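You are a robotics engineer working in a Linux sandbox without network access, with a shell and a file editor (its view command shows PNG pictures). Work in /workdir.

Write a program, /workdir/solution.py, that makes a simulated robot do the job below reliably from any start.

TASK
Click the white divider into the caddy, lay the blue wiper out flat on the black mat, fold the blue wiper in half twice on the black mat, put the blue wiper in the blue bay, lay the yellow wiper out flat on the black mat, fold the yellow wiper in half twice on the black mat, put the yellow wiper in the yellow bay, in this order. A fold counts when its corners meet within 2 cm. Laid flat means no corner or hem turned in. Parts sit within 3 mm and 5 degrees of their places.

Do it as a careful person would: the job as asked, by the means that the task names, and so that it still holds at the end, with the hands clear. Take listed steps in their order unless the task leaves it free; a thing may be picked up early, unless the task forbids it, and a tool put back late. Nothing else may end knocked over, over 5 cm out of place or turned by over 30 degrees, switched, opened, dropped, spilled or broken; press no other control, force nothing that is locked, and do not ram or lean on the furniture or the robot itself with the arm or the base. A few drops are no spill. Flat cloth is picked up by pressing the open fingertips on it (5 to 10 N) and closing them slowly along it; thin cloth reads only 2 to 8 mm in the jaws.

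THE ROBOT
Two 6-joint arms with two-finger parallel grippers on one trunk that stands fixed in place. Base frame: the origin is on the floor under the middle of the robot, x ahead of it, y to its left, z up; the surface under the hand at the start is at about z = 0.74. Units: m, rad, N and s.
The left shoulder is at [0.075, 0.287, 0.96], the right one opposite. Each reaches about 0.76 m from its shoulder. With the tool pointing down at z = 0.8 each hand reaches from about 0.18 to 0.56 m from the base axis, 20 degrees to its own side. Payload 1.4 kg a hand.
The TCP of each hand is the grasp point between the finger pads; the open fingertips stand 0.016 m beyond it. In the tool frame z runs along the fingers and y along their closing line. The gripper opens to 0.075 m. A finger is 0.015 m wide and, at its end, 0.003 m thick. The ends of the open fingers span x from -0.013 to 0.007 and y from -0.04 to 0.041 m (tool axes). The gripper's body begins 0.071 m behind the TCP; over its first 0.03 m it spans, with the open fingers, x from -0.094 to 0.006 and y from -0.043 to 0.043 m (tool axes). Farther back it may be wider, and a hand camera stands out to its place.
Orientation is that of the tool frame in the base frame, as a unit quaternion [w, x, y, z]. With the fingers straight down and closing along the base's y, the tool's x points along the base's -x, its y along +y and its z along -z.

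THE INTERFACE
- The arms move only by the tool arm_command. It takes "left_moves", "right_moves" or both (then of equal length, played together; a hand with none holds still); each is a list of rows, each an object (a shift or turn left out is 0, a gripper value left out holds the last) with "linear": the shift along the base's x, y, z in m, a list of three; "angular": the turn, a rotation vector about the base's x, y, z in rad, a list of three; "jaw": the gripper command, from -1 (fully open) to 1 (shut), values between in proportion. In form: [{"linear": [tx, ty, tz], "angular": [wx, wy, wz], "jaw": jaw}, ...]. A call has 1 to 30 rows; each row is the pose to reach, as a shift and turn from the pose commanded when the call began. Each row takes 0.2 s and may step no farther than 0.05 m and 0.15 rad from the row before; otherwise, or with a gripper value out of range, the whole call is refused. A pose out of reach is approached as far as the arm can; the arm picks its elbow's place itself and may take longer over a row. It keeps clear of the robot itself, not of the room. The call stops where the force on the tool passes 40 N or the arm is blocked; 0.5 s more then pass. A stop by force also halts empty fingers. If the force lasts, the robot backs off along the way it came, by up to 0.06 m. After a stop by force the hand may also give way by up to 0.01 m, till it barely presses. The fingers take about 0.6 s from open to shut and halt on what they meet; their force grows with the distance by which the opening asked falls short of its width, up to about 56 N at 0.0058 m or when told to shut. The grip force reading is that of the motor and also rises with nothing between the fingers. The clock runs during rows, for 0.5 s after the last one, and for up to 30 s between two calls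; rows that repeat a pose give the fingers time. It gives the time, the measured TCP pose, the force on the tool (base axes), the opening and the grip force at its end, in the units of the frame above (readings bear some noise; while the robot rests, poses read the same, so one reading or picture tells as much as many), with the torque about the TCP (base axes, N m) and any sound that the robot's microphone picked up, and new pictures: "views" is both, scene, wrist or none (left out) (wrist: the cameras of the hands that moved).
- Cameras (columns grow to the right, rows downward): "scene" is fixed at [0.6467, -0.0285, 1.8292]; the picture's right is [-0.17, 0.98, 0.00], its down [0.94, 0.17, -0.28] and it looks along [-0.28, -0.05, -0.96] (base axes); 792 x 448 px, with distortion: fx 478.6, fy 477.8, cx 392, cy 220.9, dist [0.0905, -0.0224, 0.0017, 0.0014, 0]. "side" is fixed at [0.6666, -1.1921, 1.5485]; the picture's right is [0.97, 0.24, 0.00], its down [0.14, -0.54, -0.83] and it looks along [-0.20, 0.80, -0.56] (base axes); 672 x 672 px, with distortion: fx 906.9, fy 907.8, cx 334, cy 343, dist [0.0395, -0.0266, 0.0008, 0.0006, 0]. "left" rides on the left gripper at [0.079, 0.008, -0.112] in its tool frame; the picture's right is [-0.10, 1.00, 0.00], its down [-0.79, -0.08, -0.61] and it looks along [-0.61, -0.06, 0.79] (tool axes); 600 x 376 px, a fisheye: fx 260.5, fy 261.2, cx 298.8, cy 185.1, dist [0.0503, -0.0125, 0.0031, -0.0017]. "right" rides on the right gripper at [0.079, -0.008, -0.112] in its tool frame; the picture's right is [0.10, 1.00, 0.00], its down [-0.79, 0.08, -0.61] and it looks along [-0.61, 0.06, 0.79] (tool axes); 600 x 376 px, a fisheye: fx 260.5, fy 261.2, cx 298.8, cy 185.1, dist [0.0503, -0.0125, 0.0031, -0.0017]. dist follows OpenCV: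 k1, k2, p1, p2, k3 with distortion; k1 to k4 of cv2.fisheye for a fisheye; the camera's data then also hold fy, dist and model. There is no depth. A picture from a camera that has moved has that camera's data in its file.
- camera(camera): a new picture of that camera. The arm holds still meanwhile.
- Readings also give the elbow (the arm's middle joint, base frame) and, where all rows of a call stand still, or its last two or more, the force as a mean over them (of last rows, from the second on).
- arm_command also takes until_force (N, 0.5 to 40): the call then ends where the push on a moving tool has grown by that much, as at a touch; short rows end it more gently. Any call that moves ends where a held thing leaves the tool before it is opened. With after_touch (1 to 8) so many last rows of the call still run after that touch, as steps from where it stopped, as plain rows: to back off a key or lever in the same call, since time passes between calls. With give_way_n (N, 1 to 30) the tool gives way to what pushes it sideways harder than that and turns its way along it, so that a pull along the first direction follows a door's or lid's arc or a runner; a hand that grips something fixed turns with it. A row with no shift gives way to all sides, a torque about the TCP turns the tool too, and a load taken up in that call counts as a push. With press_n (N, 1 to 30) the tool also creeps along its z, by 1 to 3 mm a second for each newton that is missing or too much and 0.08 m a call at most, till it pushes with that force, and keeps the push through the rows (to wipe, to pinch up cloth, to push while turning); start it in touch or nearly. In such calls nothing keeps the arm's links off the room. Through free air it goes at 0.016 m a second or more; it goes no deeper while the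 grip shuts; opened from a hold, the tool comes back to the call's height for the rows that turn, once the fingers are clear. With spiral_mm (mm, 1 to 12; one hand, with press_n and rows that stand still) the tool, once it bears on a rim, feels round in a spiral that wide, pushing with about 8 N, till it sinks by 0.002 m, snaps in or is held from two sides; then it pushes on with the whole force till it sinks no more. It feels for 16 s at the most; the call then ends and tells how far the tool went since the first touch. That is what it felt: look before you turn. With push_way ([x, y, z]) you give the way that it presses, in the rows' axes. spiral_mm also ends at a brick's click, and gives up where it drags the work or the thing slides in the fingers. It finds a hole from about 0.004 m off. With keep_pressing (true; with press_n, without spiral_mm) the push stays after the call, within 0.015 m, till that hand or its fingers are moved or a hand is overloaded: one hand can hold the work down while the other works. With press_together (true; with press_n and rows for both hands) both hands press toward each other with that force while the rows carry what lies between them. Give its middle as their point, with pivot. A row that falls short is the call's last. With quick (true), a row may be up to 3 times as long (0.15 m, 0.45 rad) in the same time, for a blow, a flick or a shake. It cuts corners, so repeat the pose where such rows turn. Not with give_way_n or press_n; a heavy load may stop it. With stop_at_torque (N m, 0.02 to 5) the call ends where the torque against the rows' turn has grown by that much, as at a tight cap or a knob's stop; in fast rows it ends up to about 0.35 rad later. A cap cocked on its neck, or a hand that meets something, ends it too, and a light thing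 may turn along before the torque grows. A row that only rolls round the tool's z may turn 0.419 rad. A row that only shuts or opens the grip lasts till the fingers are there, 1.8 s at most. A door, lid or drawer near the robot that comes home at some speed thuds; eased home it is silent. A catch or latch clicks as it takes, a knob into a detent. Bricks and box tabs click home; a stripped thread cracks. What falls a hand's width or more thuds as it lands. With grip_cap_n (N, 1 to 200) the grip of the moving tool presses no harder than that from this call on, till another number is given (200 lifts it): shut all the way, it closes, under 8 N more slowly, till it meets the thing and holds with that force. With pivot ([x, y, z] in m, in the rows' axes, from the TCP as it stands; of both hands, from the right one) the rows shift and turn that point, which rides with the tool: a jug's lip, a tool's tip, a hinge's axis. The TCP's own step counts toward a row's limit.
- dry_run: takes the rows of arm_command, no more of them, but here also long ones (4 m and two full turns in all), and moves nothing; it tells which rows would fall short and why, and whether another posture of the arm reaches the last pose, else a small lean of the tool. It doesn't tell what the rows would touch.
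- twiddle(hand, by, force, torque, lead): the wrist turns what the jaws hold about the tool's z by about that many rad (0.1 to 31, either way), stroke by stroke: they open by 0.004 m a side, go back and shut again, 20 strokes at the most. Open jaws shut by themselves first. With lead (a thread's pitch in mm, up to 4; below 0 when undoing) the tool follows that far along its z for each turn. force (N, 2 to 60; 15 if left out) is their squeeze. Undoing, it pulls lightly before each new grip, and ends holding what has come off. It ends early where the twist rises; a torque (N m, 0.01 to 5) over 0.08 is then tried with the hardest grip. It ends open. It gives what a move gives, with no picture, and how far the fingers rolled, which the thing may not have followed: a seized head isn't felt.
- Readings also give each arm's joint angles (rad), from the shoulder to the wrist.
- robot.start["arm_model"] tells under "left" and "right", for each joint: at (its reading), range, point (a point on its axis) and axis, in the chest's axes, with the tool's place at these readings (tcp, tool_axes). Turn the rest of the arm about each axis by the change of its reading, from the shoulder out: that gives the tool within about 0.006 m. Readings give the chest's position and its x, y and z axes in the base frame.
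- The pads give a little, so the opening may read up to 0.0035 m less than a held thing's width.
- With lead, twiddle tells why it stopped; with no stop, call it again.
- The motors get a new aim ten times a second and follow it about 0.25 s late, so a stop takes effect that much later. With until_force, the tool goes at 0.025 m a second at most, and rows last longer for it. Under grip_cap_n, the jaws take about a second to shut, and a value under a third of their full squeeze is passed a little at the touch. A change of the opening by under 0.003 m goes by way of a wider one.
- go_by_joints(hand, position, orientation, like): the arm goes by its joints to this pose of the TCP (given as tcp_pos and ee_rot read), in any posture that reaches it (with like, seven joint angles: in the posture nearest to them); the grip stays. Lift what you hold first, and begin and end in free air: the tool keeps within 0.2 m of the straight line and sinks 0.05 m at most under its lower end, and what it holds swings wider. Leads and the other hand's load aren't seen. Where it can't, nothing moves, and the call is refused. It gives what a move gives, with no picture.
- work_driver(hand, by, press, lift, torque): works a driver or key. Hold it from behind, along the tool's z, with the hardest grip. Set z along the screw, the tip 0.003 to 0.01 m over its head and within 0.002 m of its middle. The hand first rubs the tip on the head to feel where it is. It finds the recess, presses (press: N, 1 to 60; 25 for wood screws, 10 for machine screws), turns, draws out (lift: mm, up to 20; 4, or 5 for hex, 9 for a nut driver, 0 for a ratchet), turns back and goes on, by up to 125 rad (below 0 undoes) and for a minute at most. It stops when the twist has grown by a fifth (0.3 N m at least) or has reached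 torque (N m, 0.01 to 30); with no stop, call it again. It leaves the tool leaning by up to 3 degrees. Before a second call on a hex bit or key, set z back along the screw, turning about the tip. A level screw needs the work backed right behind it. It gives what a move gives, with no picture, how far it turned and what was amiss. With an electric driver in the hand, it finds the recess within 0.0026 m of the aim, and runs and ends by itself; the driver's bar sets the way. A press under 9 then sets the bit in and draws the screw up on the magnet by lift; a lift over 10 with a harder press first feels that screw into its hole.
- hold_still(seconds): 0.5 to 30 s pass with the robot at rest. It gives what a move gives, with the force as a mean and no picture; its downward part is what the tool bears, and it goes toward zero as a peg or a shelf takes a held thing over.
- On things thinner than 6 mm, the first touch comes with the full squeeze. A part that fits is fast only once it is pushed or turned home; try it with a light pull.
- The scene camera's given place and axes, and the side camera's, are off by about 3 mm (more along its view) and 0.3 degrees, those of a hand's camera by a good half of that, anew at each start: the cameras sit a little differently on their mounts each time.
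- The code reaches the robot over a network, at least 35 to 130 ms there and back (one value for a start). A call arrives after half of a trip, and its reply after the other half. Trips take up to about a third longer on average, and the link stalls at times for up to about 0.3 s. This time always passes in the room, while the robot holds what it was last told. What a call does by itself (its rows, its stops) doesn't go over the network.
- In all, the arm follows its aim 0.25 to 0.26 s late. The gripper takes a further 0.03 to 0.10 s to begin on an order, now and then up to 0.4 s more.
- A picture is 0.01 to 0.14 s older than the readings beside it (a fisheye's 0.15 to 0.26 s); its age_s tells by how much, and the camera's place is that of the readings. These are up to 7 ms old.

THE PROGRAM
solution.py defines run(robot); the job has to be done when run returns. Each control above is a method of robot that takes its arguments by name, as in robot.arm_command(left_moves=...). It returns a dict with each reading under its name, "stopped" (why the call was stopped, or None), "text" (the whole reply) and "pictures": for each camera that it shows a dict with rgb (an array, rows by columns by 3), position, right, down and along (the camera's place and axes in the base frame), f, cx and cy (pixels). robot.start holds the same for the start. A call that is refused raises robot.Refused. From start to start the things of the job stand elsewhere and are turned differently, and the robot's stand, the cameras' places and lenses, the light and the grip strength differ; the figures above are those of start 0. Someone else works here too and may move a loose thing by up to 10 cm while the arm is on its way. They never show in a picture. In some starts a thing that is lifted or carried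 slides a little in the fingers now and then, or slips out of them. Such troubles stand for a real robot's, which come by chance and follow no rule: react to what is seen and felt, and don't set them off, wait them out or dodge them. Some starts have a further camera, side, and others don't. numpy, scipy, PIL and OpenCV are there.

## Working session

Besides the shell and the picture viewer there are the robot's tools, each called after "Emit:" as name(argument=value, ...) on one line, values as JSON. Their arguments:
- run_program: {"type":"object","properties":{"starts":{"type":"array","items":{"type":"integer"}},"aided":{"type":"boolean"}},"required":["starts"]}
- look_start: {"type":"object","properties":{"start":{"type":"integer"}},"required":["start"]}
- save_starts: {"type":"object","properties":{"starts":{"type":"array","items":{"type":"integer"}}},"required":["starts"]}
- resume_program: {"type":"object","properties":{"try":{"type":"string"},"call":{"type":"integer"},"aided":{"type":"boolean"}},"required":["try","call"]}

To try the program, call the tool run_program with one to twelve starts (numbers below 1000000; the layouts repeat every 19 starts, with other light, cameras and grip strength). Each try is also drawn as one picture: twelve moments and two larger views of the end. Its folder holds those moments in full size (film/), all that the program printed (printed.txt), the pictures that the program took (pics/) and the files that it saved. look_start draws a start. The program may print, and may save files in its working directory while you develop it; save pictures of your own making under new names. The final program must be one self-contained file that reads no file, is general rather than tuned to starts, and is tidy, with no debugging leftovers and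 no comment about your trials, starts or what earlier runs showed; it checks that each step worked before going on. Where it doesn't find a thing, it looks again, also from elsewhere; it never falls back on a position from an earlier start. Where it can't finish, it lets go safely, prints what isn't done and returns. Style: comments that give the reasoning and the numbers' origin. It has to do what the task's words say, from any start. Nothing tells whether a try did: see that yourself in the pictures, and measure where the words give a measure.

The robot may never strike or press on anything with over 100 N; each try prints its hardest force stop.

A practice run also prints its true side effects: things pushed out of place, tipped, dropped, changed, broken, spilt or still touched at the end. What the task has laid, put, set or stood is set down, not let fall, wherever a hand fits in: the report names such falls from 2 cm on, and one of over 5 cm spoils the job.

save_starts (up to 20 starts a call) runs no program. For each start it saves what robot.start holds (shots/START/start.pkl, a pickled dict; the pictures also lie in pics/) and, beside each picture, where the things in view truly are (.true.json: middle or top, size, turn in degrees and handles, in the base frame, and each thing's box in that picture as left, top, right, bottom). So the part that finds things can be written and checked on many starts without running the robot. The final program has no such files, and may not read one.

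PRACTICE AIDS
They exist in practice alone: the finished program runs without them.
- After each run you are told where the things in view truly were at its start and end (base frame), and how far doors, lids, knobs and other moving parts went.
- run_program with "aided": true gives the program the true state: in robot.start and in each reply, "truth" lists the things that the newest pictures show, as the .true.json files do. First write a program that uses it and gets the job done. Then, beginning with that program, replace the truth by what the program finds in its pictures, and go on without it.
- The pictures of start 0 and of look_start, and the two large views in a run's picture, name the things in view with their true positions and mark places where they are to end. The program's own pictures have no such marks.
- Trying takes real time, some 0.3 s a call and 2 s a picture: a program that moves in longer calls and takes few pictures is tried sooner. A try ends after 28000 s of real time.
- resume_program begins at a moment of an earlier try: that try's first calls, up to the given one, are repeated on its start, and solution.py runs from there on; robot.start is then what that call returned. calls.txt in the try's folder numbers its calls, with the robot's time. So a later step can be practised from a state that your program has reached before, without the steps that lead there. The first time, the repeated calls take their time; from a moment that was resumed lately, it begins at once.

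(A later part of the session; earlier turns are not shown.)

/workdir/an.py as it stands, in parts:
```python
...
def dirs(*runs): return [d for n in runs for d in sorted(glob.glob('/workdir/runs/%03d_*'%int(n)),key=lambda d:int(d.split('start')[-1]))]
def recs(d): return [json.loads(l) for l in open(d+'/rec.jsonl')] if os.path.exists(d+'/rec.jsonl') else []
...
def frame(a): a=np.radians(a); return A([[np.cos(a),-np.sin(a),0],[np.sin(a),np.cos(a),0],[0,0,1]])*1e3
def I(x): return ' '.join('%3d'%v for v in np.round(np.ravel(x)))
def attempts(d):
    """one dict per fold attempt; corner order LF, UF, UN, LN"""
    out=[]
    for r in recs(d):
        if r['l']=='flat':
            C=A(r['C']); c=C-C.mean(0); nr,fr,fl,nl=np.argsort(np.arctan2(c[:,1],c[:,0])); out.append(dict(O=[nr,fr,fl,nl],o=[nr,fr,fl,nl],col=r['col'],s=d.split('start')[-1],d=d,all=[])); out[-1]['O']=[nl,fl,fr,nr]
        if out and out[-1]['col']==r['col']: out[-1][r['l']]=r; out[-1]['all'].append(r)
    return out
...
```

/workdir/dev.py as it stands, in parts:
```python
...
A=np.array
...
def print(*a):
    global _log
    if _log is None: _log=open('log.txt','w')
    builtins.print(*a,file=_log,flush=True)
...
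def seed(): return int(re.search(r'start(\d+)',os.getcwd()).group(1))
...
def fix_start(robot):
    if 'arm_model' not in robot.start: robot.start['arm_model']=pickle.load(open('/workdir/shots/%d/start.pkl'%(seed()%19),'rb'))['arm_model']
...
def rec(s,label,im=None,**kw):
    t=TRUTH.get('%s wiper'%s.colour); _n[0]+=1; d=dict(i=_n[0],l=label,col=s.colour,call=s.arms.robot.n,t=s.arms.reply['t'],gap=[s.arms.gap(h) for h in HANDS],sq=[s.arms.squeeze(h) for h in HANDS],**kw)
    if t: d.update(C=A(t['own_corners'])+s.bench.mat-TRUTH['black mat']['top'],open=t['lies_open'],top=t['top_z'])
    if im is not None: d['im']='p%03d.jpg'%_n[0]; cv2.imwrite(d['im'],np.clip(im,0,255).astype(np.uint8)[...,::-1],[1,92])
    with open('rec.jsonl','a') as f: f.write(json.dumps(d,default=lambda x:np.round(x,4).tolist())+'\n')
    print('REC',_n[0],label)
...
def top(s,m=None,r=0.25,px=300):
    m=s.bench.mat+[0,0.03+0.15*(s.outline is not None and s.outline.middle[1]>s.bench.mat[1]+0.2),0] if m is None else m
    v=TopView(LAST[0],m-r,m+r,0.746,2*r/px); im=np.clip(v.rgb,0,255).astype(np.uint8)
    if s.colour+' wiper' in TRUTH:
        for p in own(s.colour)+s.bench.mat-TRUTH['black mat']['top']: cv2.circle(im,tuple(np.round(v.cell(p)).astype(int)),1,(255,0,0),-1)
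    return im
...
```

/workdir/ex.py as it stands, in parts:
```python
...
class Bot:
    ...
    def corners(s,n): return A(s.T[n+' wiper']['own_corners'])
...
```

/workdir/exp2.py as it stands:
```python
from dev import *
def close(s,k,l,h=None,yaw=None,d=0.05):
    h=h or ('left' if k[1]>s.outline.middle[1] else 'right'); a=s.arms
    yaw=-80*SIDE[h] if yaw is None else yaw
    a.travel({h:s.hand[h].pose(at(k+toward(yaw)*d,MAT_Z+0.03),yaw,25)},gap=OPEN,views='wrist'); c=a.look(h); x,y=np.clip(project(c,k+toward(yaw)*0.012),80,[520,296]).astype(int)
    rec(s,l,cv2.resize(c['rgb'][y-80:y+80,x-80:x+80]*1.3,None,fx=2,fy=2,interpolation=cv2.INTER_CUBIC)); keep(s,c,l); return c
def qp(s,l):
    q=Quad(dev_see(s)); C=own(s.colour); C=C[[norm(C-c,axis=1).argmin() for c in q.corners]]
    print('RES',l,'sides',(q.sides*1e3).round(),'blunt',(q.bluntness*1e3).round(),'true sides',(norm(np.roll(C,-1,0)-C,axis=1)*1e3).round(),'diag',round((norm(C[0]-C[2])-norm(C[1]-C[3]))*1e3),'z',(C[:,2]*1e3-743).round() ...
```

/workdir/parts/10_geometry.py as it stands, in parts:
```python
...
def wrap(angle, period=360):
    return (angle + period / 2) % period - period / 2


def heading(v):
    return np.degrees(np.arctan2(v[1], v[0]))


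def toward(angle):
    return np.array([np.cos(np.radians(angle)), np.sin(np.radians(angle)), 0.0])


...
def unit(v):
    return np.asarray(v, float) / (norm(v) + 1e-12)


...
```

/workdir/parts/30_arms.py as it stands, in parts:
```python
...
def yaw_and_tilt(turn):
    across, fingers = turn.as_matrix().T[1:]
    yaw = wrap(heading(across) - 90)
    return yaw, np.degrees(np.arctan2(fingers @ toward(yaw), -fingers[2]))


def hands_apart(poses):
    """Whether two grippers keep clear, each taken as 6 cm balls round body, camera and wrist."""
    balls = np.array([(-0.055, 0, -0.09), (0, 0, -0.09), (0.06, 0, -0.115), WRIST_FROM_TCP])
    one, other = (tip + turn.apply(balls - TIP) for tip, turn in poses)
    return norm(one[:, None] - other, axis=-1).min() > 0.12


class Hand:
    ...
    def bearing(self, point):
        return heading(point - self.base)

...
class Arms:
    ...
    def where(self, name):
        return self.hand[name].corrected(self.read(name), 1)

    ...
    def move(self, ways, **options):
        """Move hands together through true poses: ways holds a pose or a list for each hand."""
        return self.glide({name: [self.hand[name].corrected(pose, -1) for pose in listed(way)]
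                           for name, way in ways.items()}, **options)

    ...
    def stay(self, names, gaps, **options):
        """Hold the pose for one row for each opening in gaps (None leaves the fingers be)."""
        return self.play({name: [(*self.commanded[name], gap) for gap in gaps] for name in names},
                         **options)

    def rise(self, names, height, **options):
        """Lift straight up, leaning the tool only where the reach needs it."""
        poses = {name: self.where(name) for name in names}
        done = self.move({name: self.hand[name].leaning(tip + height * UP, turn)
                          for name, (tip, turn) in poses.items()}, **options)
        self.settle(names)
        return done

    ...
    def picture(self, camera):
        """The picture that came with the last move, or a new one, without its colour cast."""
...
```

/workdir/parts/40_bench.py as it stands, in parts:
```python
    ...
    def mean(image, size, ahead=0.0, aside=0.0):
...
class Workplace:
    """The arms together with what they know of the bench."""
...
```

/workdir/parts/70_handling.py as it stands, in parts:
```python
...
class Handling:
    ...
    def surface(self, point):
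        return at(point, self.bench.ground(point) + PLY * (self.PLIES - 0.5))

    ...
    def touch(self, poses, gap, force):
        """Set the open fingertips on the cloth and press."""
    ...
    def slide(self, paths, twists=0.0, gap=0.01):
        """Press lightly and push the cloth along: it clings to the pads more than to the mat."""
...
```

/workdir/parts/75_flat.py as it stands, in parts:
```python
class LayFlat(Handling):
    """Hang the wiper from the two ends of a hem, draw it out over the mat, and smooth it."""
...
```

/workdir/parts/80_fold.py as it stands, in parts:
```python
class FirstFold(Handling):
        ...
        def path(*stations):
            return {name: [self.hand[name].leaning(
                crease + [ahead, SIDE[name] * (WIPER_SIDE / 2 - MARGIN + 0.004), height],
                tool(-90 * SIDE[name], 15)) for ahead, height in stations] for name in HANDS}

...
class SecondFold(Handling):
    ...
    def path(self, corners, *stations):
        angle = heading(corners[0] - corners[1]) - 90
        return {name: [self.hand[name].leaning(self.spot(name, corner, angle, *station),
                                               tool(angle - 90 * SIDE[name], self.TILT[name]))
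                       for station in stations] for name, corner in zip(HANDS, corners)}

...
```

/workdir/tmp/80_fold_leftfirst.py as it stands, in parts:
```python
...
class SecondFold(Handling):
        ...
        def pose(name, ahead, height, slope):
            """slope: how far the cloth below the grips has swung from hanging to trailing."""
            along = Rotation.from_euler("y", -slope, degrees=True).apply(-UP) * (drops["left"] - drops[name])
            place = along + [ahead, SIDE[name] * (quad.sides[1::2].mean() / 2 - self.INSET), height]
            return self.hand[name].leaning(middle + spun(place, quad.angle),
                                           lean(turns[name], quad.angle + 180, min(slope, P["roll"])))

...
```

View /workdir/tmp/a.png

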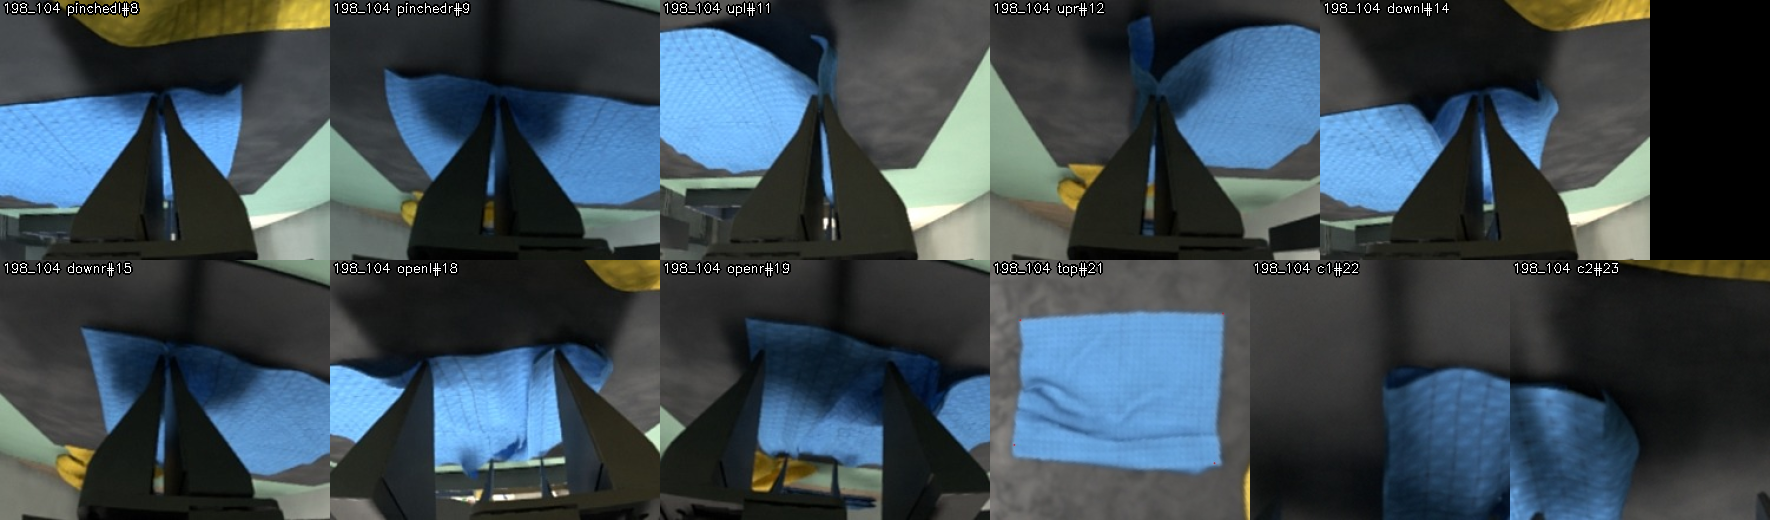

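```bash
cd /workdir; cat >> exp2.py <<'E'
def rub(s,q,pair,F=4,g0=0.06,ins=0.035):
    a=s.arms; poses={}
    for h,i in zip(HANDS,pair):
        inw=heading(q.middle-q.corners[i]); p=s.surface(q.corners[i]+toward(inw)*(ins+g0/2)); b=s.hand[h].bearing(p)
        poses[h]=s.hand[h].pose(p,b+wrap(inw+90-b,180),0); print('RES',h,yaw_and_tilt(poses[h][1]))
    def pics(l):
        for h in poses: rec(s,l+h[0],a.picture(h)['rgb'][70:290,160:440]*1.3)
    print('RES apart',hands_apart(poses.values()))
    s.touch(poses,g0,F); pics('pressed')
    a.stay(poses,np.linspace(g0,0.008,6),press_n=F); pics('in')
    a.stay(poses,[*np.linspace(0.008,g0+0.01,7),g0+0.01],press_n=F); pics('out'); a.rise(poses,0.05)
E
cat > solution.py <<'E'
import sys; sys.path.insert(0,'/workdir')
from exp2 import *
@guard
def run(robot):
    fix_start(robot); s=LayFlat(Workplace(robot),'blue'); q=qp(s,'a')
    rub(s,q,(2,1) if seed()==104 else (2,0),ins=0.045); q=qp(s,'b'); rec(s,'top',top(s,q.middle,0.18,400))
E
```

```text
(no output)
```

Emit:
resume_program(try="164_start104", call=38, aided=true)

```text
start 104: the program ran to its end; ended at 162 s after 15 calls; force stops 0; side effects: none; picture: runs/199_start104/film.png
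truly, at the start (base frame, m): white divider middle [0.377, -0.279, 0.771], turned -4.0 degrees; blue wiper middle [0.295, 0.271, 0.76], its own corners [[0.241, 0.359, 0.741], [0.261, 0.258, 0.741], [0.294, 0.175, 0.741], [0.361, 0.342, 0.743]], 31% lying open; black mat top [0.42, -0.04, 0.743], turned -90.0 degrees; blue bay top [0.306, -0.41, 0.744], turned -90.0 degrees; yellow wiper middle [0.573, 0.25, 0.757], its own corners [[0.564, 0.323, 0.741], [0.629, 0.239, 0.741], [0.614, 0.137, 0.744], [0.459, 0.299, 0.741]], 35% lying open; yellow bay top [0.494, -0.41, 0.744], turned -90.0 degrees; wiper caddy middle [0.4, -0.41, 0.758], turned -90.0 degrees
truly, at the end (base frame, m): white divider middle [0.4, -0.41, 0.775], turned -90.0 degrees; blue wiper middle [0.446, -0.052, 0.745], its own corners [[0.31, 0.092, 0.744], [0.313, -0.183, 0.744], [0.574, -0.191, 0.744], [0.566, 0.085, 0.744]], 92% lying open; black mat top [0.42, -0.04, 0.743], turned -90.0 degrees; blue bay top [0.306, -0.41, 0.744], turned -90.0 degrees; yellow wiper middle [0.573, 0.25, 0.757], its own corners [[0.564, 0.323, 0.741], [0.629, 0.239, 0.741], [0.614, 0.137, 0.744], [0.459, 0.299, 0.741]], 35% lying open; yellow bay top [0.494, -0.41, 0.744], turned -90.0 degrees; wiper caddy middle [0.4, -0.41, 0.758], turned -90.0 degrees; folded blue t-shirt middle [0.402, 0.851, 0.769], turned -89.0 degrees; folded blue t-shirt middle [0.41, 0.842, 0.749], turned -91.0 degrees
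```

Emit:
resume_program(try="164_start111", call=86, aided=true)

```text
start 111: the program ran to its end; ended at 298 s after 15 calls; force stops 0; side effects: none; picture: runs/200_start111/film.png
truly, at the start (base frame, m): white divider middle [0.431, -0.219, 0.771], turned 173.0 degrees; blue wiper middle [0.395, 0.321, 0.76], its own corners [[0.341, 0.409, 0.741], [0.361, 0.308, 0.741], [0.394, 0.225, 0.741], [0.461, 0.392, 0.743]], 31% lying open; black mat top [0.52, 0.01, 0.743], turned -90.0 degrees; blue bay top [0.406, -0.36, 0.744], turned -90.0 degrees; yellow wiper middle [0.65, 0.353, 0.756], its own corners [[0.616, 0.405, 0.741], [0.701, 0.343, 0.741], [0.724, 0.242, 0.741], [0.527, 0.358, 0.741]], 36% lying open; yellow bay top [0.594, -0.36, 0.744], turned -90.0 degrees; wiper caddy middle [0.5, -0.36, 0.758], turned -90.0 degrees
truly, at the end (base frame, m): white divider middle [0.5, -0.36, 0.775], turned 90.0 degrees; blue wiper middle [0.5, 0.009, 0.745], its own corners [[0.365, 0.142, 0.751], [0.365, -0.12, 0.747], [0.636, -0.127, 0.744], [0.631, 0.139, 0.744]], 93% lying open; black mat top [0.52, 0.01, 0.743], turned -90.0 degrees; blue bay top [0.406, -0.36, 0.744], turned -90.0 degrees; yellow wiper middle [0.65, 0.353, 0.756], its own corners [[0.616, 0.405, 0.741], [0.701, 0.343, 0.741], [0.724, 0.242, 0.741], [0.527, 0.358, 0.741]], 36% lying open; yellow bay top [0.594, -0.36, 0.744], turned -90.0 degrees
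```

```bash
cd /workdir; ./res 199 200; python3 an.py runs 199,200 . 210
```

```text
199_start104
RES a sides [266. 291. 283. 281.] blunt [16. 20. 24. 17.] true sides [260. 274. 274. 281.] diag -13 z [1. 3. 1. 1.] open 0.96 top 16
RES left (np.float64(-44.468450845685936), np.float64(12.000000000000002))
RES right (np.float64(42.22087760455682), np.float64(0.0))
RES apart True
RES b sides [270. 287. 257. 271.] blunt [17. 22. 22. 15.] true sides [261. 276. 256. 275.] diag -18 z [1. 1. 1. 1.] open 0.92 top 13
200_start111
RES a sides [280. 277. 269. 284.] blunt [26. 12. 34. 11.] true sides [278. 274. 267. 275.] diag -33 z [3. 1. 1. 7.] open 0.99 top 14
RES left (np.float64(-42.92355878271354), np.float64(18.0))
RES right (np.float64(-43.39489660439483), np.float64(0.0))
RES apart True
RES b sides [273. 272. 263. 269.] blunt [26. 13. 28. 10.] true sides [271. 266. 266. 262.] diag -11 z [4. 1. 1. 8.] open 0.93 top 14
00:25:40
00:25:40
```

View /workdir/tmp/a.png

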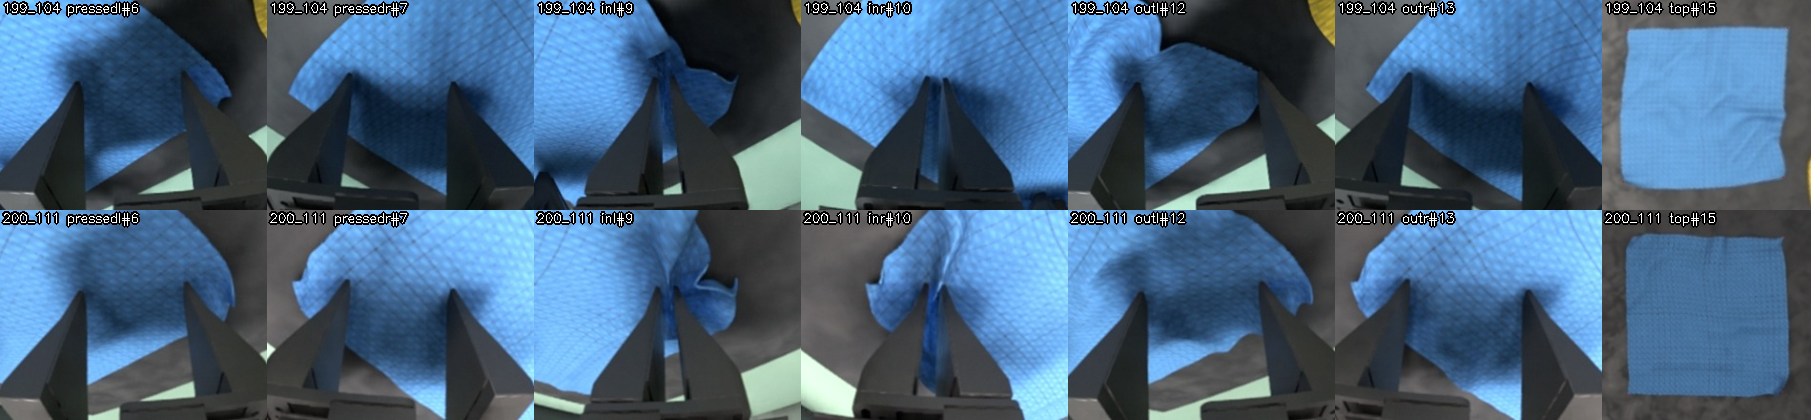

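```bash
cd /workdir; ./res 187 188 189 190 191 192 193 194 | grep -v 'pressed\|open  '; python3 an.py table 164
```

```text
187_start42
RES strip       0    0   3 |   11   -1   1 | -278    6   1 | -273    7   2 = 290 top 12 open 0.51
RES held        0    0   3 |   12   -1   1 | -226    9   7 | -225   21   7 = 239 top 30 open 0.42
RES down        0    0   3 |   13   -1   1 |  -49    7  27 |  -47   18  28 = 70 top 51 open 0.24
RES up          0    0   3 |   12   -1   1 |  -40    8   9 |  -31   20  17 = 55 top 26 open 0.24
RES pin         0    0   3 |   11    3   1 |  -45    9   7 |  -32   24   6 = 58 top 23 open 0.24
RES iron        0    0   2 |   11    2   1 |  -49   10   6 |  -33   25   4 = 62 top 23 open 0.24
RES end         0    0   2 |   11    2   1 |  -49   11   8 |  -31   24  13 = 62 top 21 open 0.24
188_start2
RES strip       0    0   2 |    6    3   1 | -279    8   1 | -284    7   6 = 290 top 10 open 0.50
RES held        0    0   2 |    6    3   1 | -237   16   3 | -238   13  11 = 244 top 29 open 0.43
RES down        0    0   2 |    6    3   1 |  -64    8  17 |  -64    5  24 = 75 top 43 open 0.26
RES up          0    0   3 |    5    2   1 |  -46   -1  20 |  -44    5  18 = 55 top 21 open 0.26
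RES pin         0    0   7 |    5    3   1 |  -50   -1   2 |  -38    1  18 = 56 top 20 open 0.26
RES iron        0    0   2 |    5    2   1 |  -42   -6  15 |   -7    2   4 = 51 top 22 open 0.27
RES end         0    0   4 |    5    2   1 |  -36   -5  23 |   -5    2  13 = 48 top 23 open 0.27
189_start63
RES strip       0    0   7 |   -2    4   4 | -288   13   1 | -283   13   3 = 288 top 12 open 0.51
RES held        0    0   7 |   -2    4   4 | -228   21  10 | -225   31  32 = 230 top 32 open 0.42
RES down        0    0   8 |   -3    3   4 |  -67   11  28 |  -64   21  49 = 80 top 49 open 0.25
RES up          0    0   8 |   -3    3   4 |  -65    0  16 |  -58    4  36 = 66 top 36 open 0.25
RES pin         0    0   7 |   -3    4   3 |  -73    2  11 |  -58    2  16 = 74 top 19 open 0.25
RES iron        0    0   7 |   -2    2   3 |  -73    3  11 |  -58    3  16 = 74 top 21 open 0.25
RES end         0    0   7 |   -3    3   3 |  -72    3  12 |  -58    3  24 = 73 top 25 open 0.25
190_start42
RES strip       0    0   3 |   11   -1   1 | -278    6   1 | -273    7   2 = 290 top 12 open 0.51
RES held        0    0   3 |   12   -1   1 | -225   12   7 | -224   27   2 = 239 top 31 open 0.43
RES down        0    0   3 |   12   -1   1 |  -48    8  28 |  -48   23  23 = 69 top 51 open 0.24
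RES up          0    0   3 |   11   -1   1 |  -24    1  13 |  -30   19  16 = 49 top 22 open 0.24
RES pin         0    0   3 |   11   -1   1 |  -24    1  13 |  -30   19  17 = 50 top 22 open 0.24
RES iron        0    0   2 |   10    1   1 |  -21    3   9 |  -23   19  10 = 39 top 28 open 0.24
RES pin         0    0   2 |   10    2   1 |  -22    3  12 |  -26   20  17 = 44 top 24 open 0.24
RES iron        0    0   2 |    9    3   1 |  -20    4   7 |  -20   19  11 = 35 top 27 open 0.24
RES end         0    0   1 |   10    3   1 |  -18    4  13 |  -21   20  20 = 41 top 28 open 0.24
191_start2
RES strip       0    0   2 |    6    3   1 | -279    8   1 | -284    7   6 = 290 top 10 open 0.50
RES held        0    0   2 |    6    2   1 | -234   15   8 | -235   13  12 = 242 top 30 open 0.42
RES down        0    0   2 |    6    2   1 |  -60    6  21 |  -60    4  25 = 71 top 44 open 0.26
RES up          0    0   3 |    5    2   1 |  -41    1  20 |  -40    5  23 = 51 top 23 open 0.26
RES pin         0    0   3 |    5    2   1 |  -42    1  21 |  -40    4  23 = 52 top 23 open 0.26
RES iron        0    0   4 |    3    4   1 |  -30   -9  19 |   -8   -1  21 = 40 top 27 open 0.25
RES pin         0    0   4 |    3    3   1 |  -27   -9  20 |   -5    1  22 = 38 top 22 open 0.26
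RES iron        0    0   4 |    4    4   1 |  -21   -6  19 |   -4    2  21 = 32 top 21 open 0.25
RES end         0    0   4 |    4    3   1 |  -22   -7  19 |   -4    1  22 = 33 top 22 open 0.26
192_start63
RES strip       0    0   7 |   -2    4   4 | -288   13   1 | -283   13   3 = 288 top 12 open 0.51
RES held        0    0   8 |   -2    3   4 | -234   21  10 | -232   24  32 = 236 top 32 open 0.42
RES down        0    0   7 |   -1    3   4 |  -63    8  26 |  -61   12  48 = 76 top 48 open 0.24
RES up          0    0   8 |   -1    3   4 |  -52    5  31 |  -41    5  41 = 59 top 41 open 0.25
RES pin         0    0   8 |   -1    3   4 |  -56    4  31 |  -44    5  41 = 62 top 41 open 0.24
RES iron        0    0   3 |   -3    3   1 |  -17    4  23 |  -10   -1  12 = 27 top 31 open 0.24
RES pin         0    0   4 |   -3    3   2 |  -15    5  29 |   -8    0  13 = 30 top 33 open 0.25
RES iron        0    0   2 |   -2    4   1 |   -1   -1  11 |   -8   -1   3 = 11 top 24 open 0.24
RES end         0    0   3 |   -2    4   1 |   -6   -3  24 |   -8   -2  11 = 24 top 25 open 0.26
193_start42
RES strip       0    0   3 |   11   -1   1 | -278    6   1 | -273    7   2 = 290 top 12 open 0.51
RES held        0    0   3 |   12   -1   1 | -239    8  13 | -238   17  14 = 252 top 27 open 0.47
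RES hung        0    0  25 |   -4    9   2 |    4    1 273 |    5   11 273 = 272 top 288 open 0.05
RES free        0    0  13 |  -28    6   1 |  137   -1 114 |  138    9 115 = 203 top 129 open 0.31
RES   seen [-29.   6. -11.]
RES down        0    0  12 |  -27    8   1 |   -3    9  22 |   -2   19  23 = 35 top 36 open 0.24
RES end         0    0  13 |  -27    7   1 |  -25    9   3 |  -23   16  14 = 30 top 29 open 0.25
194_start2
RES strip       0    0   2 |    6    3   1 | -279    8   1 | -284    7   6 = 290 top 10 open 0.50
RES held        0    0   3 |    7    3   1 | -247   16   3 | -247    9   8 = 255 top 21 open 0.45
RES hung        0    0  23 |  -13   12  10 |   -4    5 267 |   -4    0 271 = 261 top 285 open 0.05
RES free        0    0   3 |  -16   12   2 |  146    2  97 |  146   -4 101 = 192 top 116 open 0.30
RES   seen [-16.  16.  -1.]
RES down        0    0   1 |  -14   12   9 |    4   17  12 |    4   11  17 = 21 top 30 open 0.24
RES end         0    0   2 |  -16   12   1 |  -12   24   3 |  -19   12   1 = 28 top 27 open 0.25
00:26:05
00:26:05
start  shear | d far,near e far,near | G ruck,held | end UF UN LN (lat) spread top | sides | stowed
 100b@62  -4  -1 | -3  -2  -3  -3 |  4  13 |-15 -11  -3 ( -6   3   7) = 18 26 |142 149 145 143 | 19  19
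 100y@186 -8  -6 |-21 -16 -42  -6
 100y@272  1   8 | -4   5 -10   4 | 13  20 |-16 -26 -13 (-13 -11 -18) = 29 26 |148 142 141 144 | 30  20
 102b@45 -11 -14 | -9  -7  -4  -4 | 12  14 |-19  -5   0 (  3  18  24) = 28 25 |146 162 148 139 | 18  39  34
 102y@155 -7   3 | -2   1   0   2 |  9  13 |  2 -41  -1 (  7  30   9) = 56 26 |132 150 143 146 | 65  66  15
 103b@55 -13  -2 |-18 -12 -26  -3 | 15  33 |-39 -21 -16 (-25 -14  -8) = 46 31 |162 149 150 139 | 37  38  36
 103y@156  7   9 |  4   9  -3   0 |  5  12 | -1  -4  14 ( -3   4   9) = 21 16 |154 150 140 140 | 19  37
 105b@69  -7  -5 | -6  -6   0  -1 |  2  10 |-14 -33 -27 (  0 -23 -18) = 40 18 |162 141 143 135 | 41  42  45
 105y@154 18  16 |  5   9  -4   3 |  6   7 |  1 -22 -14 ( -4  39  58) = 64 24 |111 168 140 137 | 56  54
 106b@59   6   6 |  1   3  -3  -7 |  5  25 |-15 -20  -1 ( -8 -12   2) = 24 30 |154 144 142 145 | 41  42  41
 106y@158  2  -1 | -7  -6  -7  17 |  3   6 |-17 -18 -18 (-13  12  -8) = 29 27 |155 159 141 142 | 23  30
 109b@45 -15 -15 |-10  -7   2  -3 |  4  13 |-17 -36 -30 ( -3 -21 -17) = 41 21 |158 144 139 138 | 44  69  56
 109y@133 -2  -6 | -8  -4  13  12 |  5  11 |-16 -22 -14 ( 12   2  -6) = 22 26 |148 145 131 146 | 49  38
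 110b@65  -9  -7 | -6  -3  -1   2 |  8  24 |-28 -24 -16 ( -8  -5  -2) = 29 28 |167 145 138 146 | 28  31  31  22
 110y@160 -9 -17 | -5 -13   0 -16 | -4   3 |-19 -20 -17 ( -5 -11   5) = 26 23 |153 147 143 149 | 42  28
```

```bash
cd /workdir; cat > solution.py <<'E'
import sys; sys.path.insert(0,'/workdir')
from exp2 import *
@guard
def run(robot):
    fix_start(robot); s=LayFlat(Workplace(robot),'blue'); q=qp(s,'a'); a=s.arms
    s.slide({h:q.corners[i]+0.03*unit(q.middle-q.corners[i])+A([[0,0,0],[-0.05,0,0]]) for h,i in zip(HANDS,(3,0))})
    q=qp(s,'b'); rec(s,'top',top(s,q.middle,0.18,400)); close(s,q.corners[1],'c1'); close(s,q.corners[2],'c2')
    sp={h:s.surface(q.corners[i]+0.024*unit(q.middle-q.corners[i])) for h,i in zip(HANDS,(2,1))}
    s.touch({h:s.hand[h].pose(sp[h],-80*SIDE[h],0) for h in HANDS},0.004,5)
    for h in HANDS: rec(s,'press'+h[0],a.picture(h)['rgb'][70:290,190:410]*1.3)
    w={h:a.where(h) for h in HANDS}; a.move({h:(w[h][0]+[0.012,0.006*SIDE[h],0],w[h][1]) for h in HANDS},speed=0.03,press_n=5,rest=2); a.rise(HANDS,0.06)
    q=qp(s,'c'); rec(s,'top',top(s,q.middle,0.18,400)); close(s,q.corners[1],'c1'); close(s,q.corners[2],'c2')
E
```

```text
(no output)
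```

Emit:
resume_program(try="164_start104", call=38, aided=true)

```text
start 104: the program ran to its end; ended at 185 s after 20 calls; force stops 0; side effects: none; picture: runs/201_start104/film.png
truly, at the start (base frame, m): white divider middle [0.377, -0.279, 0.771], turned -4.0 degrees; blue wiper middle [0.295, 0.271, 0.76], its own corners [[0.241, 0.359, 0.741], [0.261, 0.258, 0.741], [0.294, 0.175, 0.741], [0.361, 0.342, 0.743]], 31% lying open; black mat top [0.42, -0.04, 0.743], turned -90.0 degrees; blue bay top [0.306, -0.41, 0.744], turned -90.0 degrees; yellow wiper middle [0.573, 0.25, 0.757], its own corners [[0.564, 0.323, 0.741], [0.629, 0.239, 0.741], [0.614, 0.137, 0.744], [0.459, 0.299, 0.741]], 35% lying open; yellow bay top [0.494, -0.41, 0.744], turned -90.0 degrees; wiper caddy middle [0.4, -0.41, 0.758], turned -90.0 degrees
truly, at the end (base frame, m): white divider middle [0.4, -0.41, 0.775], turned -90.0 degrees; blue wiper middle [0.41, -0.044, 0.744], its own corners [[0.26, 0.095, 0.744], [0.276, -0.184, 0.744], [0.557, -0.182, 0.744], [0.545, 0.101, 0.744]], 99% lying open; black mat top [0.42, -0.04, 0.743], turned -90.0 degrees; blue bay top [0.306, -0.41, 0.744], turned -90.0 degrees; yellow wiper middle [0.573, 0.25, 0.757], its own corners [[0.564, 0.323, 0.741], [0.629, 0.239, 0.741], [0.614, 0.137, 0.744], [0.459, 0.299, 0.741]], 35% lying open; yellow bay top [0.494, -0.41, 0.744], turned -90.0 degrees; wiper caddy middle [0.4, -0.41, 0.758], turned -90.0 degrees
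```

```bash
cd /workdir; ./res 201; python3 an.py runs 201 . 240
```

```text
201_start104
RES a sides [266. 291. 283. 281.] blunt [16. 20. 24. 17.] true sides [260. 274. 274. 281.] diag -13 z [1. 3. 1. 1.] open 0.96 top 16
RES b sides [287. 292. 286. 277.] blunt [17. 18. 24. 17.] true sides [278. 280. 281. 276.] diag -16 z [1. 1. 1. 1.] open 0.98 top 11
RES c sides [289. 293. 288. 280.] blunt [18. 18. 21. 18.] true sides [281. 283. 285. 279.] diag -14 z [1. 1. 1. 1.] open 0.99 top 8
00:29:49
00:29:49
```

View /workdir/tmp/a.png

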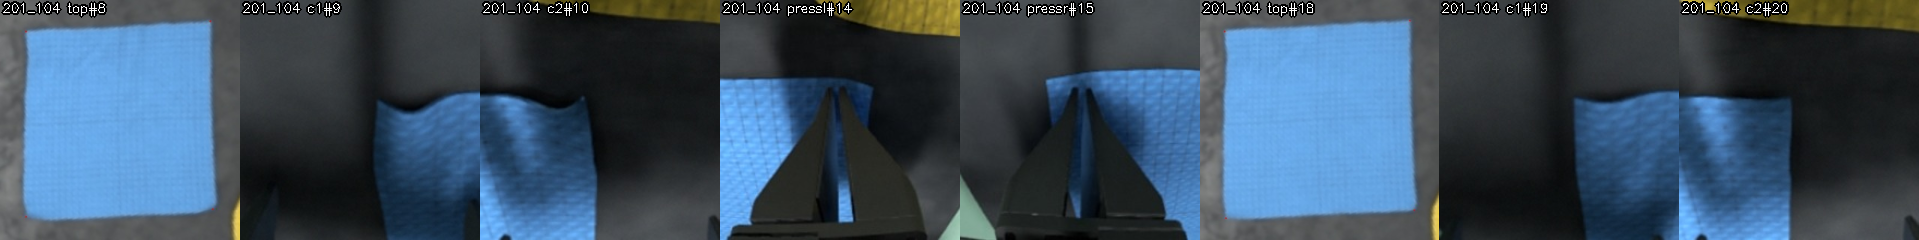

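```bash
cd /workdir; python3 an.py show 164 all 'scoop_' 190; grep -B1 -A7 'TEST tow' runs/164_start101/log.txt | grep '^#\|>>' | head -12 | cut -c1-150; cat parts/20_landmarks.py | head -30
```

```text
00:30:28
#19 w/scoop/touch/travel/glide t67(+5.9) | l [0.2745, 0.3027, 0.8283] F[1.79, 0.23, 0.05] gap 48.3 g0
#20 read/tow/scoop/touch/glide t69(+2.1) | l [0.2789, 0.3156, 0.7654] F[0.5, -0.2, 1.0] gap 48.3 g0
#21 pread/tow/scoop/touch/stay t70(+1.4) | l [0.279, 0.316, 0.7619] F[-2.35, -0.88, 8.54] gap 47.6 g0
#22 ld_neatly/spread/tow/scoop t72(+1.8) | l [0.2959, 0.324, 0.7626] F[-2.1, -2.3, 9.9] gap 0.2 g2
#23 ead/tow/scoop/tighten/stay t73(+1.0) | l [0.2959, 0.3241, 0.7626] F[-2.33, -1.62, 9.12] gap 0.2 g2
#28 w/scoop/touch/travel/glide t88(+5.9) | l [0.2967, 0.3182, 0.8356] F[2.19, 0.45, -0.08] gap 48.1 g0
#29 read/tow/scoop/touch/glide t90(+2.1) | l [0.299, 0.3192, 0.7686] F[-0.1, -0.4, 0.0] gap 48.1 g0
#30 pread/tow/scoop/touch/stay t91(+1.4) | l [0.2979, 0.3197, 0.7622] F[-0.35, -0.54, 6.49] gap 48.2 g0
#31 ld_neatly/spread/tow/scoop t93(+1.8) | l [0.3102, 0.3303, 0.7632] F[-2.1, -0.7, 7.5] gap 0.2 g43
#36 w/scoop/touch/travel/glide t108(+6.0) | l [0.2986, 0.3121, 0.8328] F[0.02, -0.29, 0.84] gap 48.0 g0
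#37 read/tow/scoop/touch/glide t110(+2.0) | l [0.3001, 0.3138, 0.7669] F[-0.5, -0.3, 1.8] gap 48.0 g0
#38 pread/tow/scoop/touch/stay t111(+1.4) | l [0.299, 0.3139, 0.7617] F[-0.49, -0.32, 3.22] gap 47.6 g0
# ----------------------------------------------------------------------------------------------
# Straight edges as landmarks. The hand is truly some degrees and millimetres from where it is
# read, so its camera is located by the borders of the mat, the table top and the bay labels.
# ----------------------------------------------------------------------------------------------

GREEN_EDGE, LABEL_EDGE = 0, 1  # what lies on an edge's bright side


def greenish(rgb, in_glare=0.02):
    """Where the table top shows. Ratios of channels stay the same in shade, but pale in glare."""
    log = np.log(rgb + 6)
    green = log[..., 1] - (log[..., 0] + log[..., 2]) / 2  # table about 0.2, grey things 0
    least = np.interp(rgb[..., 1], [130, 200], [0.08, in_glare])
    return (green > least) & (np.abs(log[..., 0] - log[..., 2] + 0.08) < 0.42)


def coloured(rgb):
    """Where something is strongly blue or yellow."""
    return np.abs(np.log((rgb[..., 0] + 6) / (rgb[..., 2] + 6))) > 0.55


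def edge_points(polygon, bright_inside, kind, step):
    """Rows of (point, direction to the bright side, kind) round an anticlockwise polygon."""
    rows = []
    for a, b in zip(polygon, np.roll(polygon, -1, axis=0)):
        along = unit(b - a)
        bright = np.cross(UP, along) * (1 if bright_inside else -1)
        rows += [[*(a + along * s), *bright, kind]
                 for s in np.arange(step, norm(b - a) - step / 2, step)]
    return np.array(rows)
```

View /workdir/tmp/a.png

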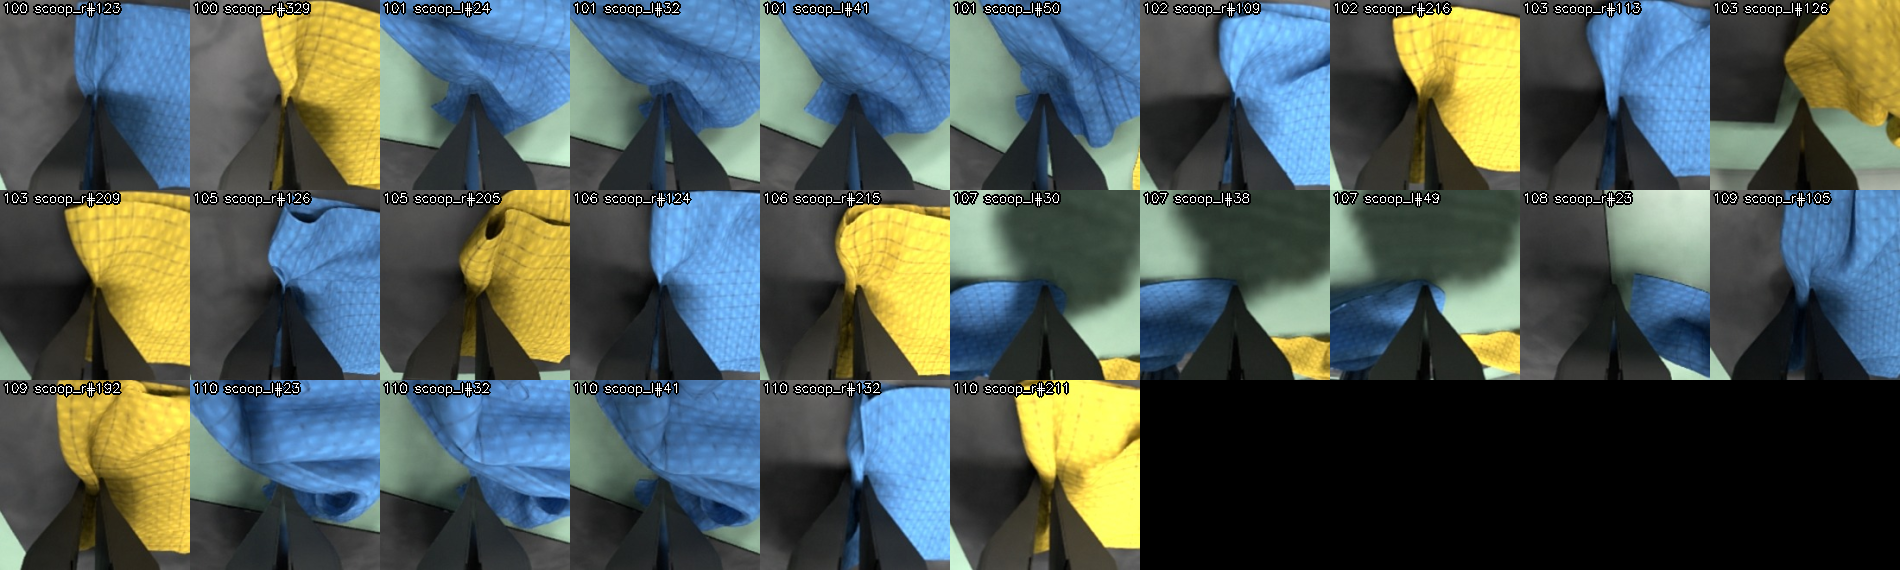

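```bash
cd /workdir; cat > t1.py <<'E'
from an import *
E=[]
for d in dirs(164):
    o=[]
    for r in recs(d):
        if r['l'] in('see',) and r.get('open',0)>=0.97 and max(r['blunt'])<0.021:
            Q=A(r['Q']); C=A(r['C']); C=C[[norm(C-q,axis=1).argmin() for q in Q]]
            sh=lambda C:(norm(C[0]-C[2])-norm(C[1]-C[3]))*707
            o.append('%d/%d'%(sh(Q),sh(C))); E.append((Q-C)[:,:2]*1e3)
    print(d[-3:],' '.join(o))
E=A(E); print(E.mean(0).round(1).ravel(),E.std(0).round(1).ravel())
for d in dirs(164):
    for a in attempts(d):
        if 'strip' in a:
            o=''
            for s in (a['fold1'],a['strip']):
                B=frame(s['angle']+90*(s['sides'][1]>s['sides'][0])); S=A(s['C'])[a['O']]@B; o+=' |'+I(A([S[1]-S[0],S[2]-S[3]]).T[:2])+' s '+I(A(s['sides'])*1e3)
            print(a['s'],a['col'][0],o)
E
python3 t1.py; sed -n 1,200p tmp/80_fold_over.py | grep -n 'lean\|P = \|P\[' | head -20
```

```text
100 -13/-10 -11/-9 -4/-7 -1/-2 -1/-8 -1/-7 2/3 2/2
101 5/7 -1/6
102 -19/-17 -11/-12 7/8 1/4 2/-1
103 -16/-13 -8/-8 -3/-7 12/13 5/7
104 
105 -10/-14 -3/-5 16/16
106 -11/-18 -4/0
107 1/8
108 
109 -12/-21 -11/-14 1/-4
110 
111 
[-0.7 -1.1  0.8 -1.9 -1.   2.6  0.3 -0.3] [2.9 2.5 2.4 1.5 6.  2.6 2.5 3.8]
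100 b  | -3   0  -4  -5 s 142 286 142 289 | -3  -2  -3  -3 s 288 141 288 139
100 y  | -3   5 -10   2 s 132 286 136 290 | -4   5 -10   4 s 286 136 285 134
102 b  | -6  -7  -2  -5 s 147 295 142 293 | -9  -7  -4  -4 s 300 140 289 147
102 y  | -3   0  -1   0 s 141 285 142 291 | -2   1   0   2 s 289 143 287 143
103 b  |-17 -10 -26  -4 s 140 290 134 285 |-18 -12 -26  -3 s 290 146 284 140
103 y  |  5  11  -2  -1 s 140 291 143 289 |  4   9  -3   0 s 290 146 284 139
105 b  | -6  -5  -1  -5 s 142 290 140 291 | -6  -6   0  -1 s 290 130 279 142
105 y  |  5  12  -5   0 s 142 294 141 289 |  5   9  -4   3 s 292 144 283 143
106 b  |  2   4  -3 -11 s 143 290 145 291 |  1   3  -3  -7 s 290 144 288 144
106 y  | -5  -4  -8  17 s 139 295 144 287 | -7  -6  -7  17 s 294 139 285 134
109 b  |-10  -7   3  -3 s 144 291 143 290 |-10  -7   2  -3 s 291 142 288 143
109 y  | -7  -7  17  10 s 134 283 134 288 | -8  -4  13  12 s 288 136 286 136
110 b  | -4  -3   0  -1 s 142 294 144 290 | -6  -3  -1   2 s 295 141 285 140
110 y  | -7 -13   0 -14 s 141 292 139 290 | -5 -13   0 -16 s 290 142 285 141
16:            return {name: [self.hand[name].leaning(
34:    STRIP = np.array([0.44, -0.03, MAT_Z])  # here both hands reach both ends from their sides
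45:                    for name, corner in zip(HANDS, quad.corners[[3, 0]])}, force=P["F"])
69:        return {name: [self.hand[name].leaning(self.spot(name, corner, angle, *station),
96:        ahead = P["over"] - self.BITE
103:        arms.move(self.path(ends, (ahead + 0.025, P["sweep"]), (0.035, P["sweep"])), speed=0.04)
107:P = dict(F=14, over=0.008, sweep=0.015)
```

```bash
cd /workdir; grep '^#\|>>' runs/201_start104/log.txt | sed -n '2,9p' | cut -c1-210;  grep '^#1[3-7]' runs/201_start104/log.txt | cut -c1-200
```

```text
#4 slide/touch/glide t133(+2.3) | l [0.3065, 0.0773, 0.7652] F[-0.5, 0.0, 1.5] gap 9.5 g0 | r [0.3206, -0.1682, 0.7588] F[-2.5, -0.5, 25.3] gap 10.0 g0
#5 slide/touch/stay t134(+1.4) | l [0.3063, 0.0777, 0.7633] F[-0.33, 0.21, 3.71] gap 9.5 g0 | r [0.3213, -0.1678, 0.7599] F[-0.43, 0.41, 9.14] gap 10.0 g0
#6 slide/glide t136(+1.9) | l [0.2658, 0.0716, 0.7636] F[2.0, 0.5, 6.2] gap 9.4 g0 | r [0.2842, -0.1658, 0.76] F[2.8, 0.8, 5.2] gap 10.0 g0
#7 slide/rise/glide t137(+1.2) | l [0.2539, 0.0785, 0.8292] F[1.4, 0.9, -1.9] gap 9.5 g0 | r [0.2741, -0.1694, 0.8315] F[1.1, 0.0, -1.0] gap 10.0 g0
#8 overview/park/travel/glide t143(+5.5) | l [0.1082, 0.5683, 0.9463] F[-0.61, -0.22, 0.29] gap 9.5 g0 | r [0.1131, -0.5649, 0.9436] F[-0.31, 1.28, -0.23] gap 10.0 g0
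#9 close/travel/glide t149(+6.6) | r [0.5564, -0.1493, 0.769] F[0.38, 0.8, 0.35] gap 75.1 g0
#10 close/travel/glide t156(+6.5) | l [0.5444, 0.0623, 0.7942] F[-2.23, 0.64, 0.73] gap 74.9 g0
#11 touch/travel/glide t158(+2.6) | l [0.5177, 0.0893, 0.8309] F[5.4, -2.32, -0.14] gap 3.4 g0 | r [0.5378, -0.1723, 0.8258] F[2.39, 0.46, 0.91] gap 5.1 g0
#13 touch/stay t162(+1.4) | l [0.5207, 0.089, 0.7611] F[-0.53, -0.24, 3.97] gap 3.4 g0 | r [0.539, -0.1722, 0.7597] F[0.64, 0.61, 5.36] gap 4.1 g1
#16 glide t164(+1.7) | l [0.5279, 0.0934, 0.7611] F[-5.59, -0.19, 6.59] gap 3.3 g0 | r [0.5519, -0.1758, 0.7592] F[0.77, 1.6, 7.39] gap 4.0 g0
#17 rise/glide t166(+1.5) | l [0.531, 0.0956, 0.8156] F[-0.7, 0.9, 0.1] gap 3.4 g0 | r [0.5507, -0.177, 0.8101] F[7.5, 2.4, -1.1] gap 4.0 g0
```

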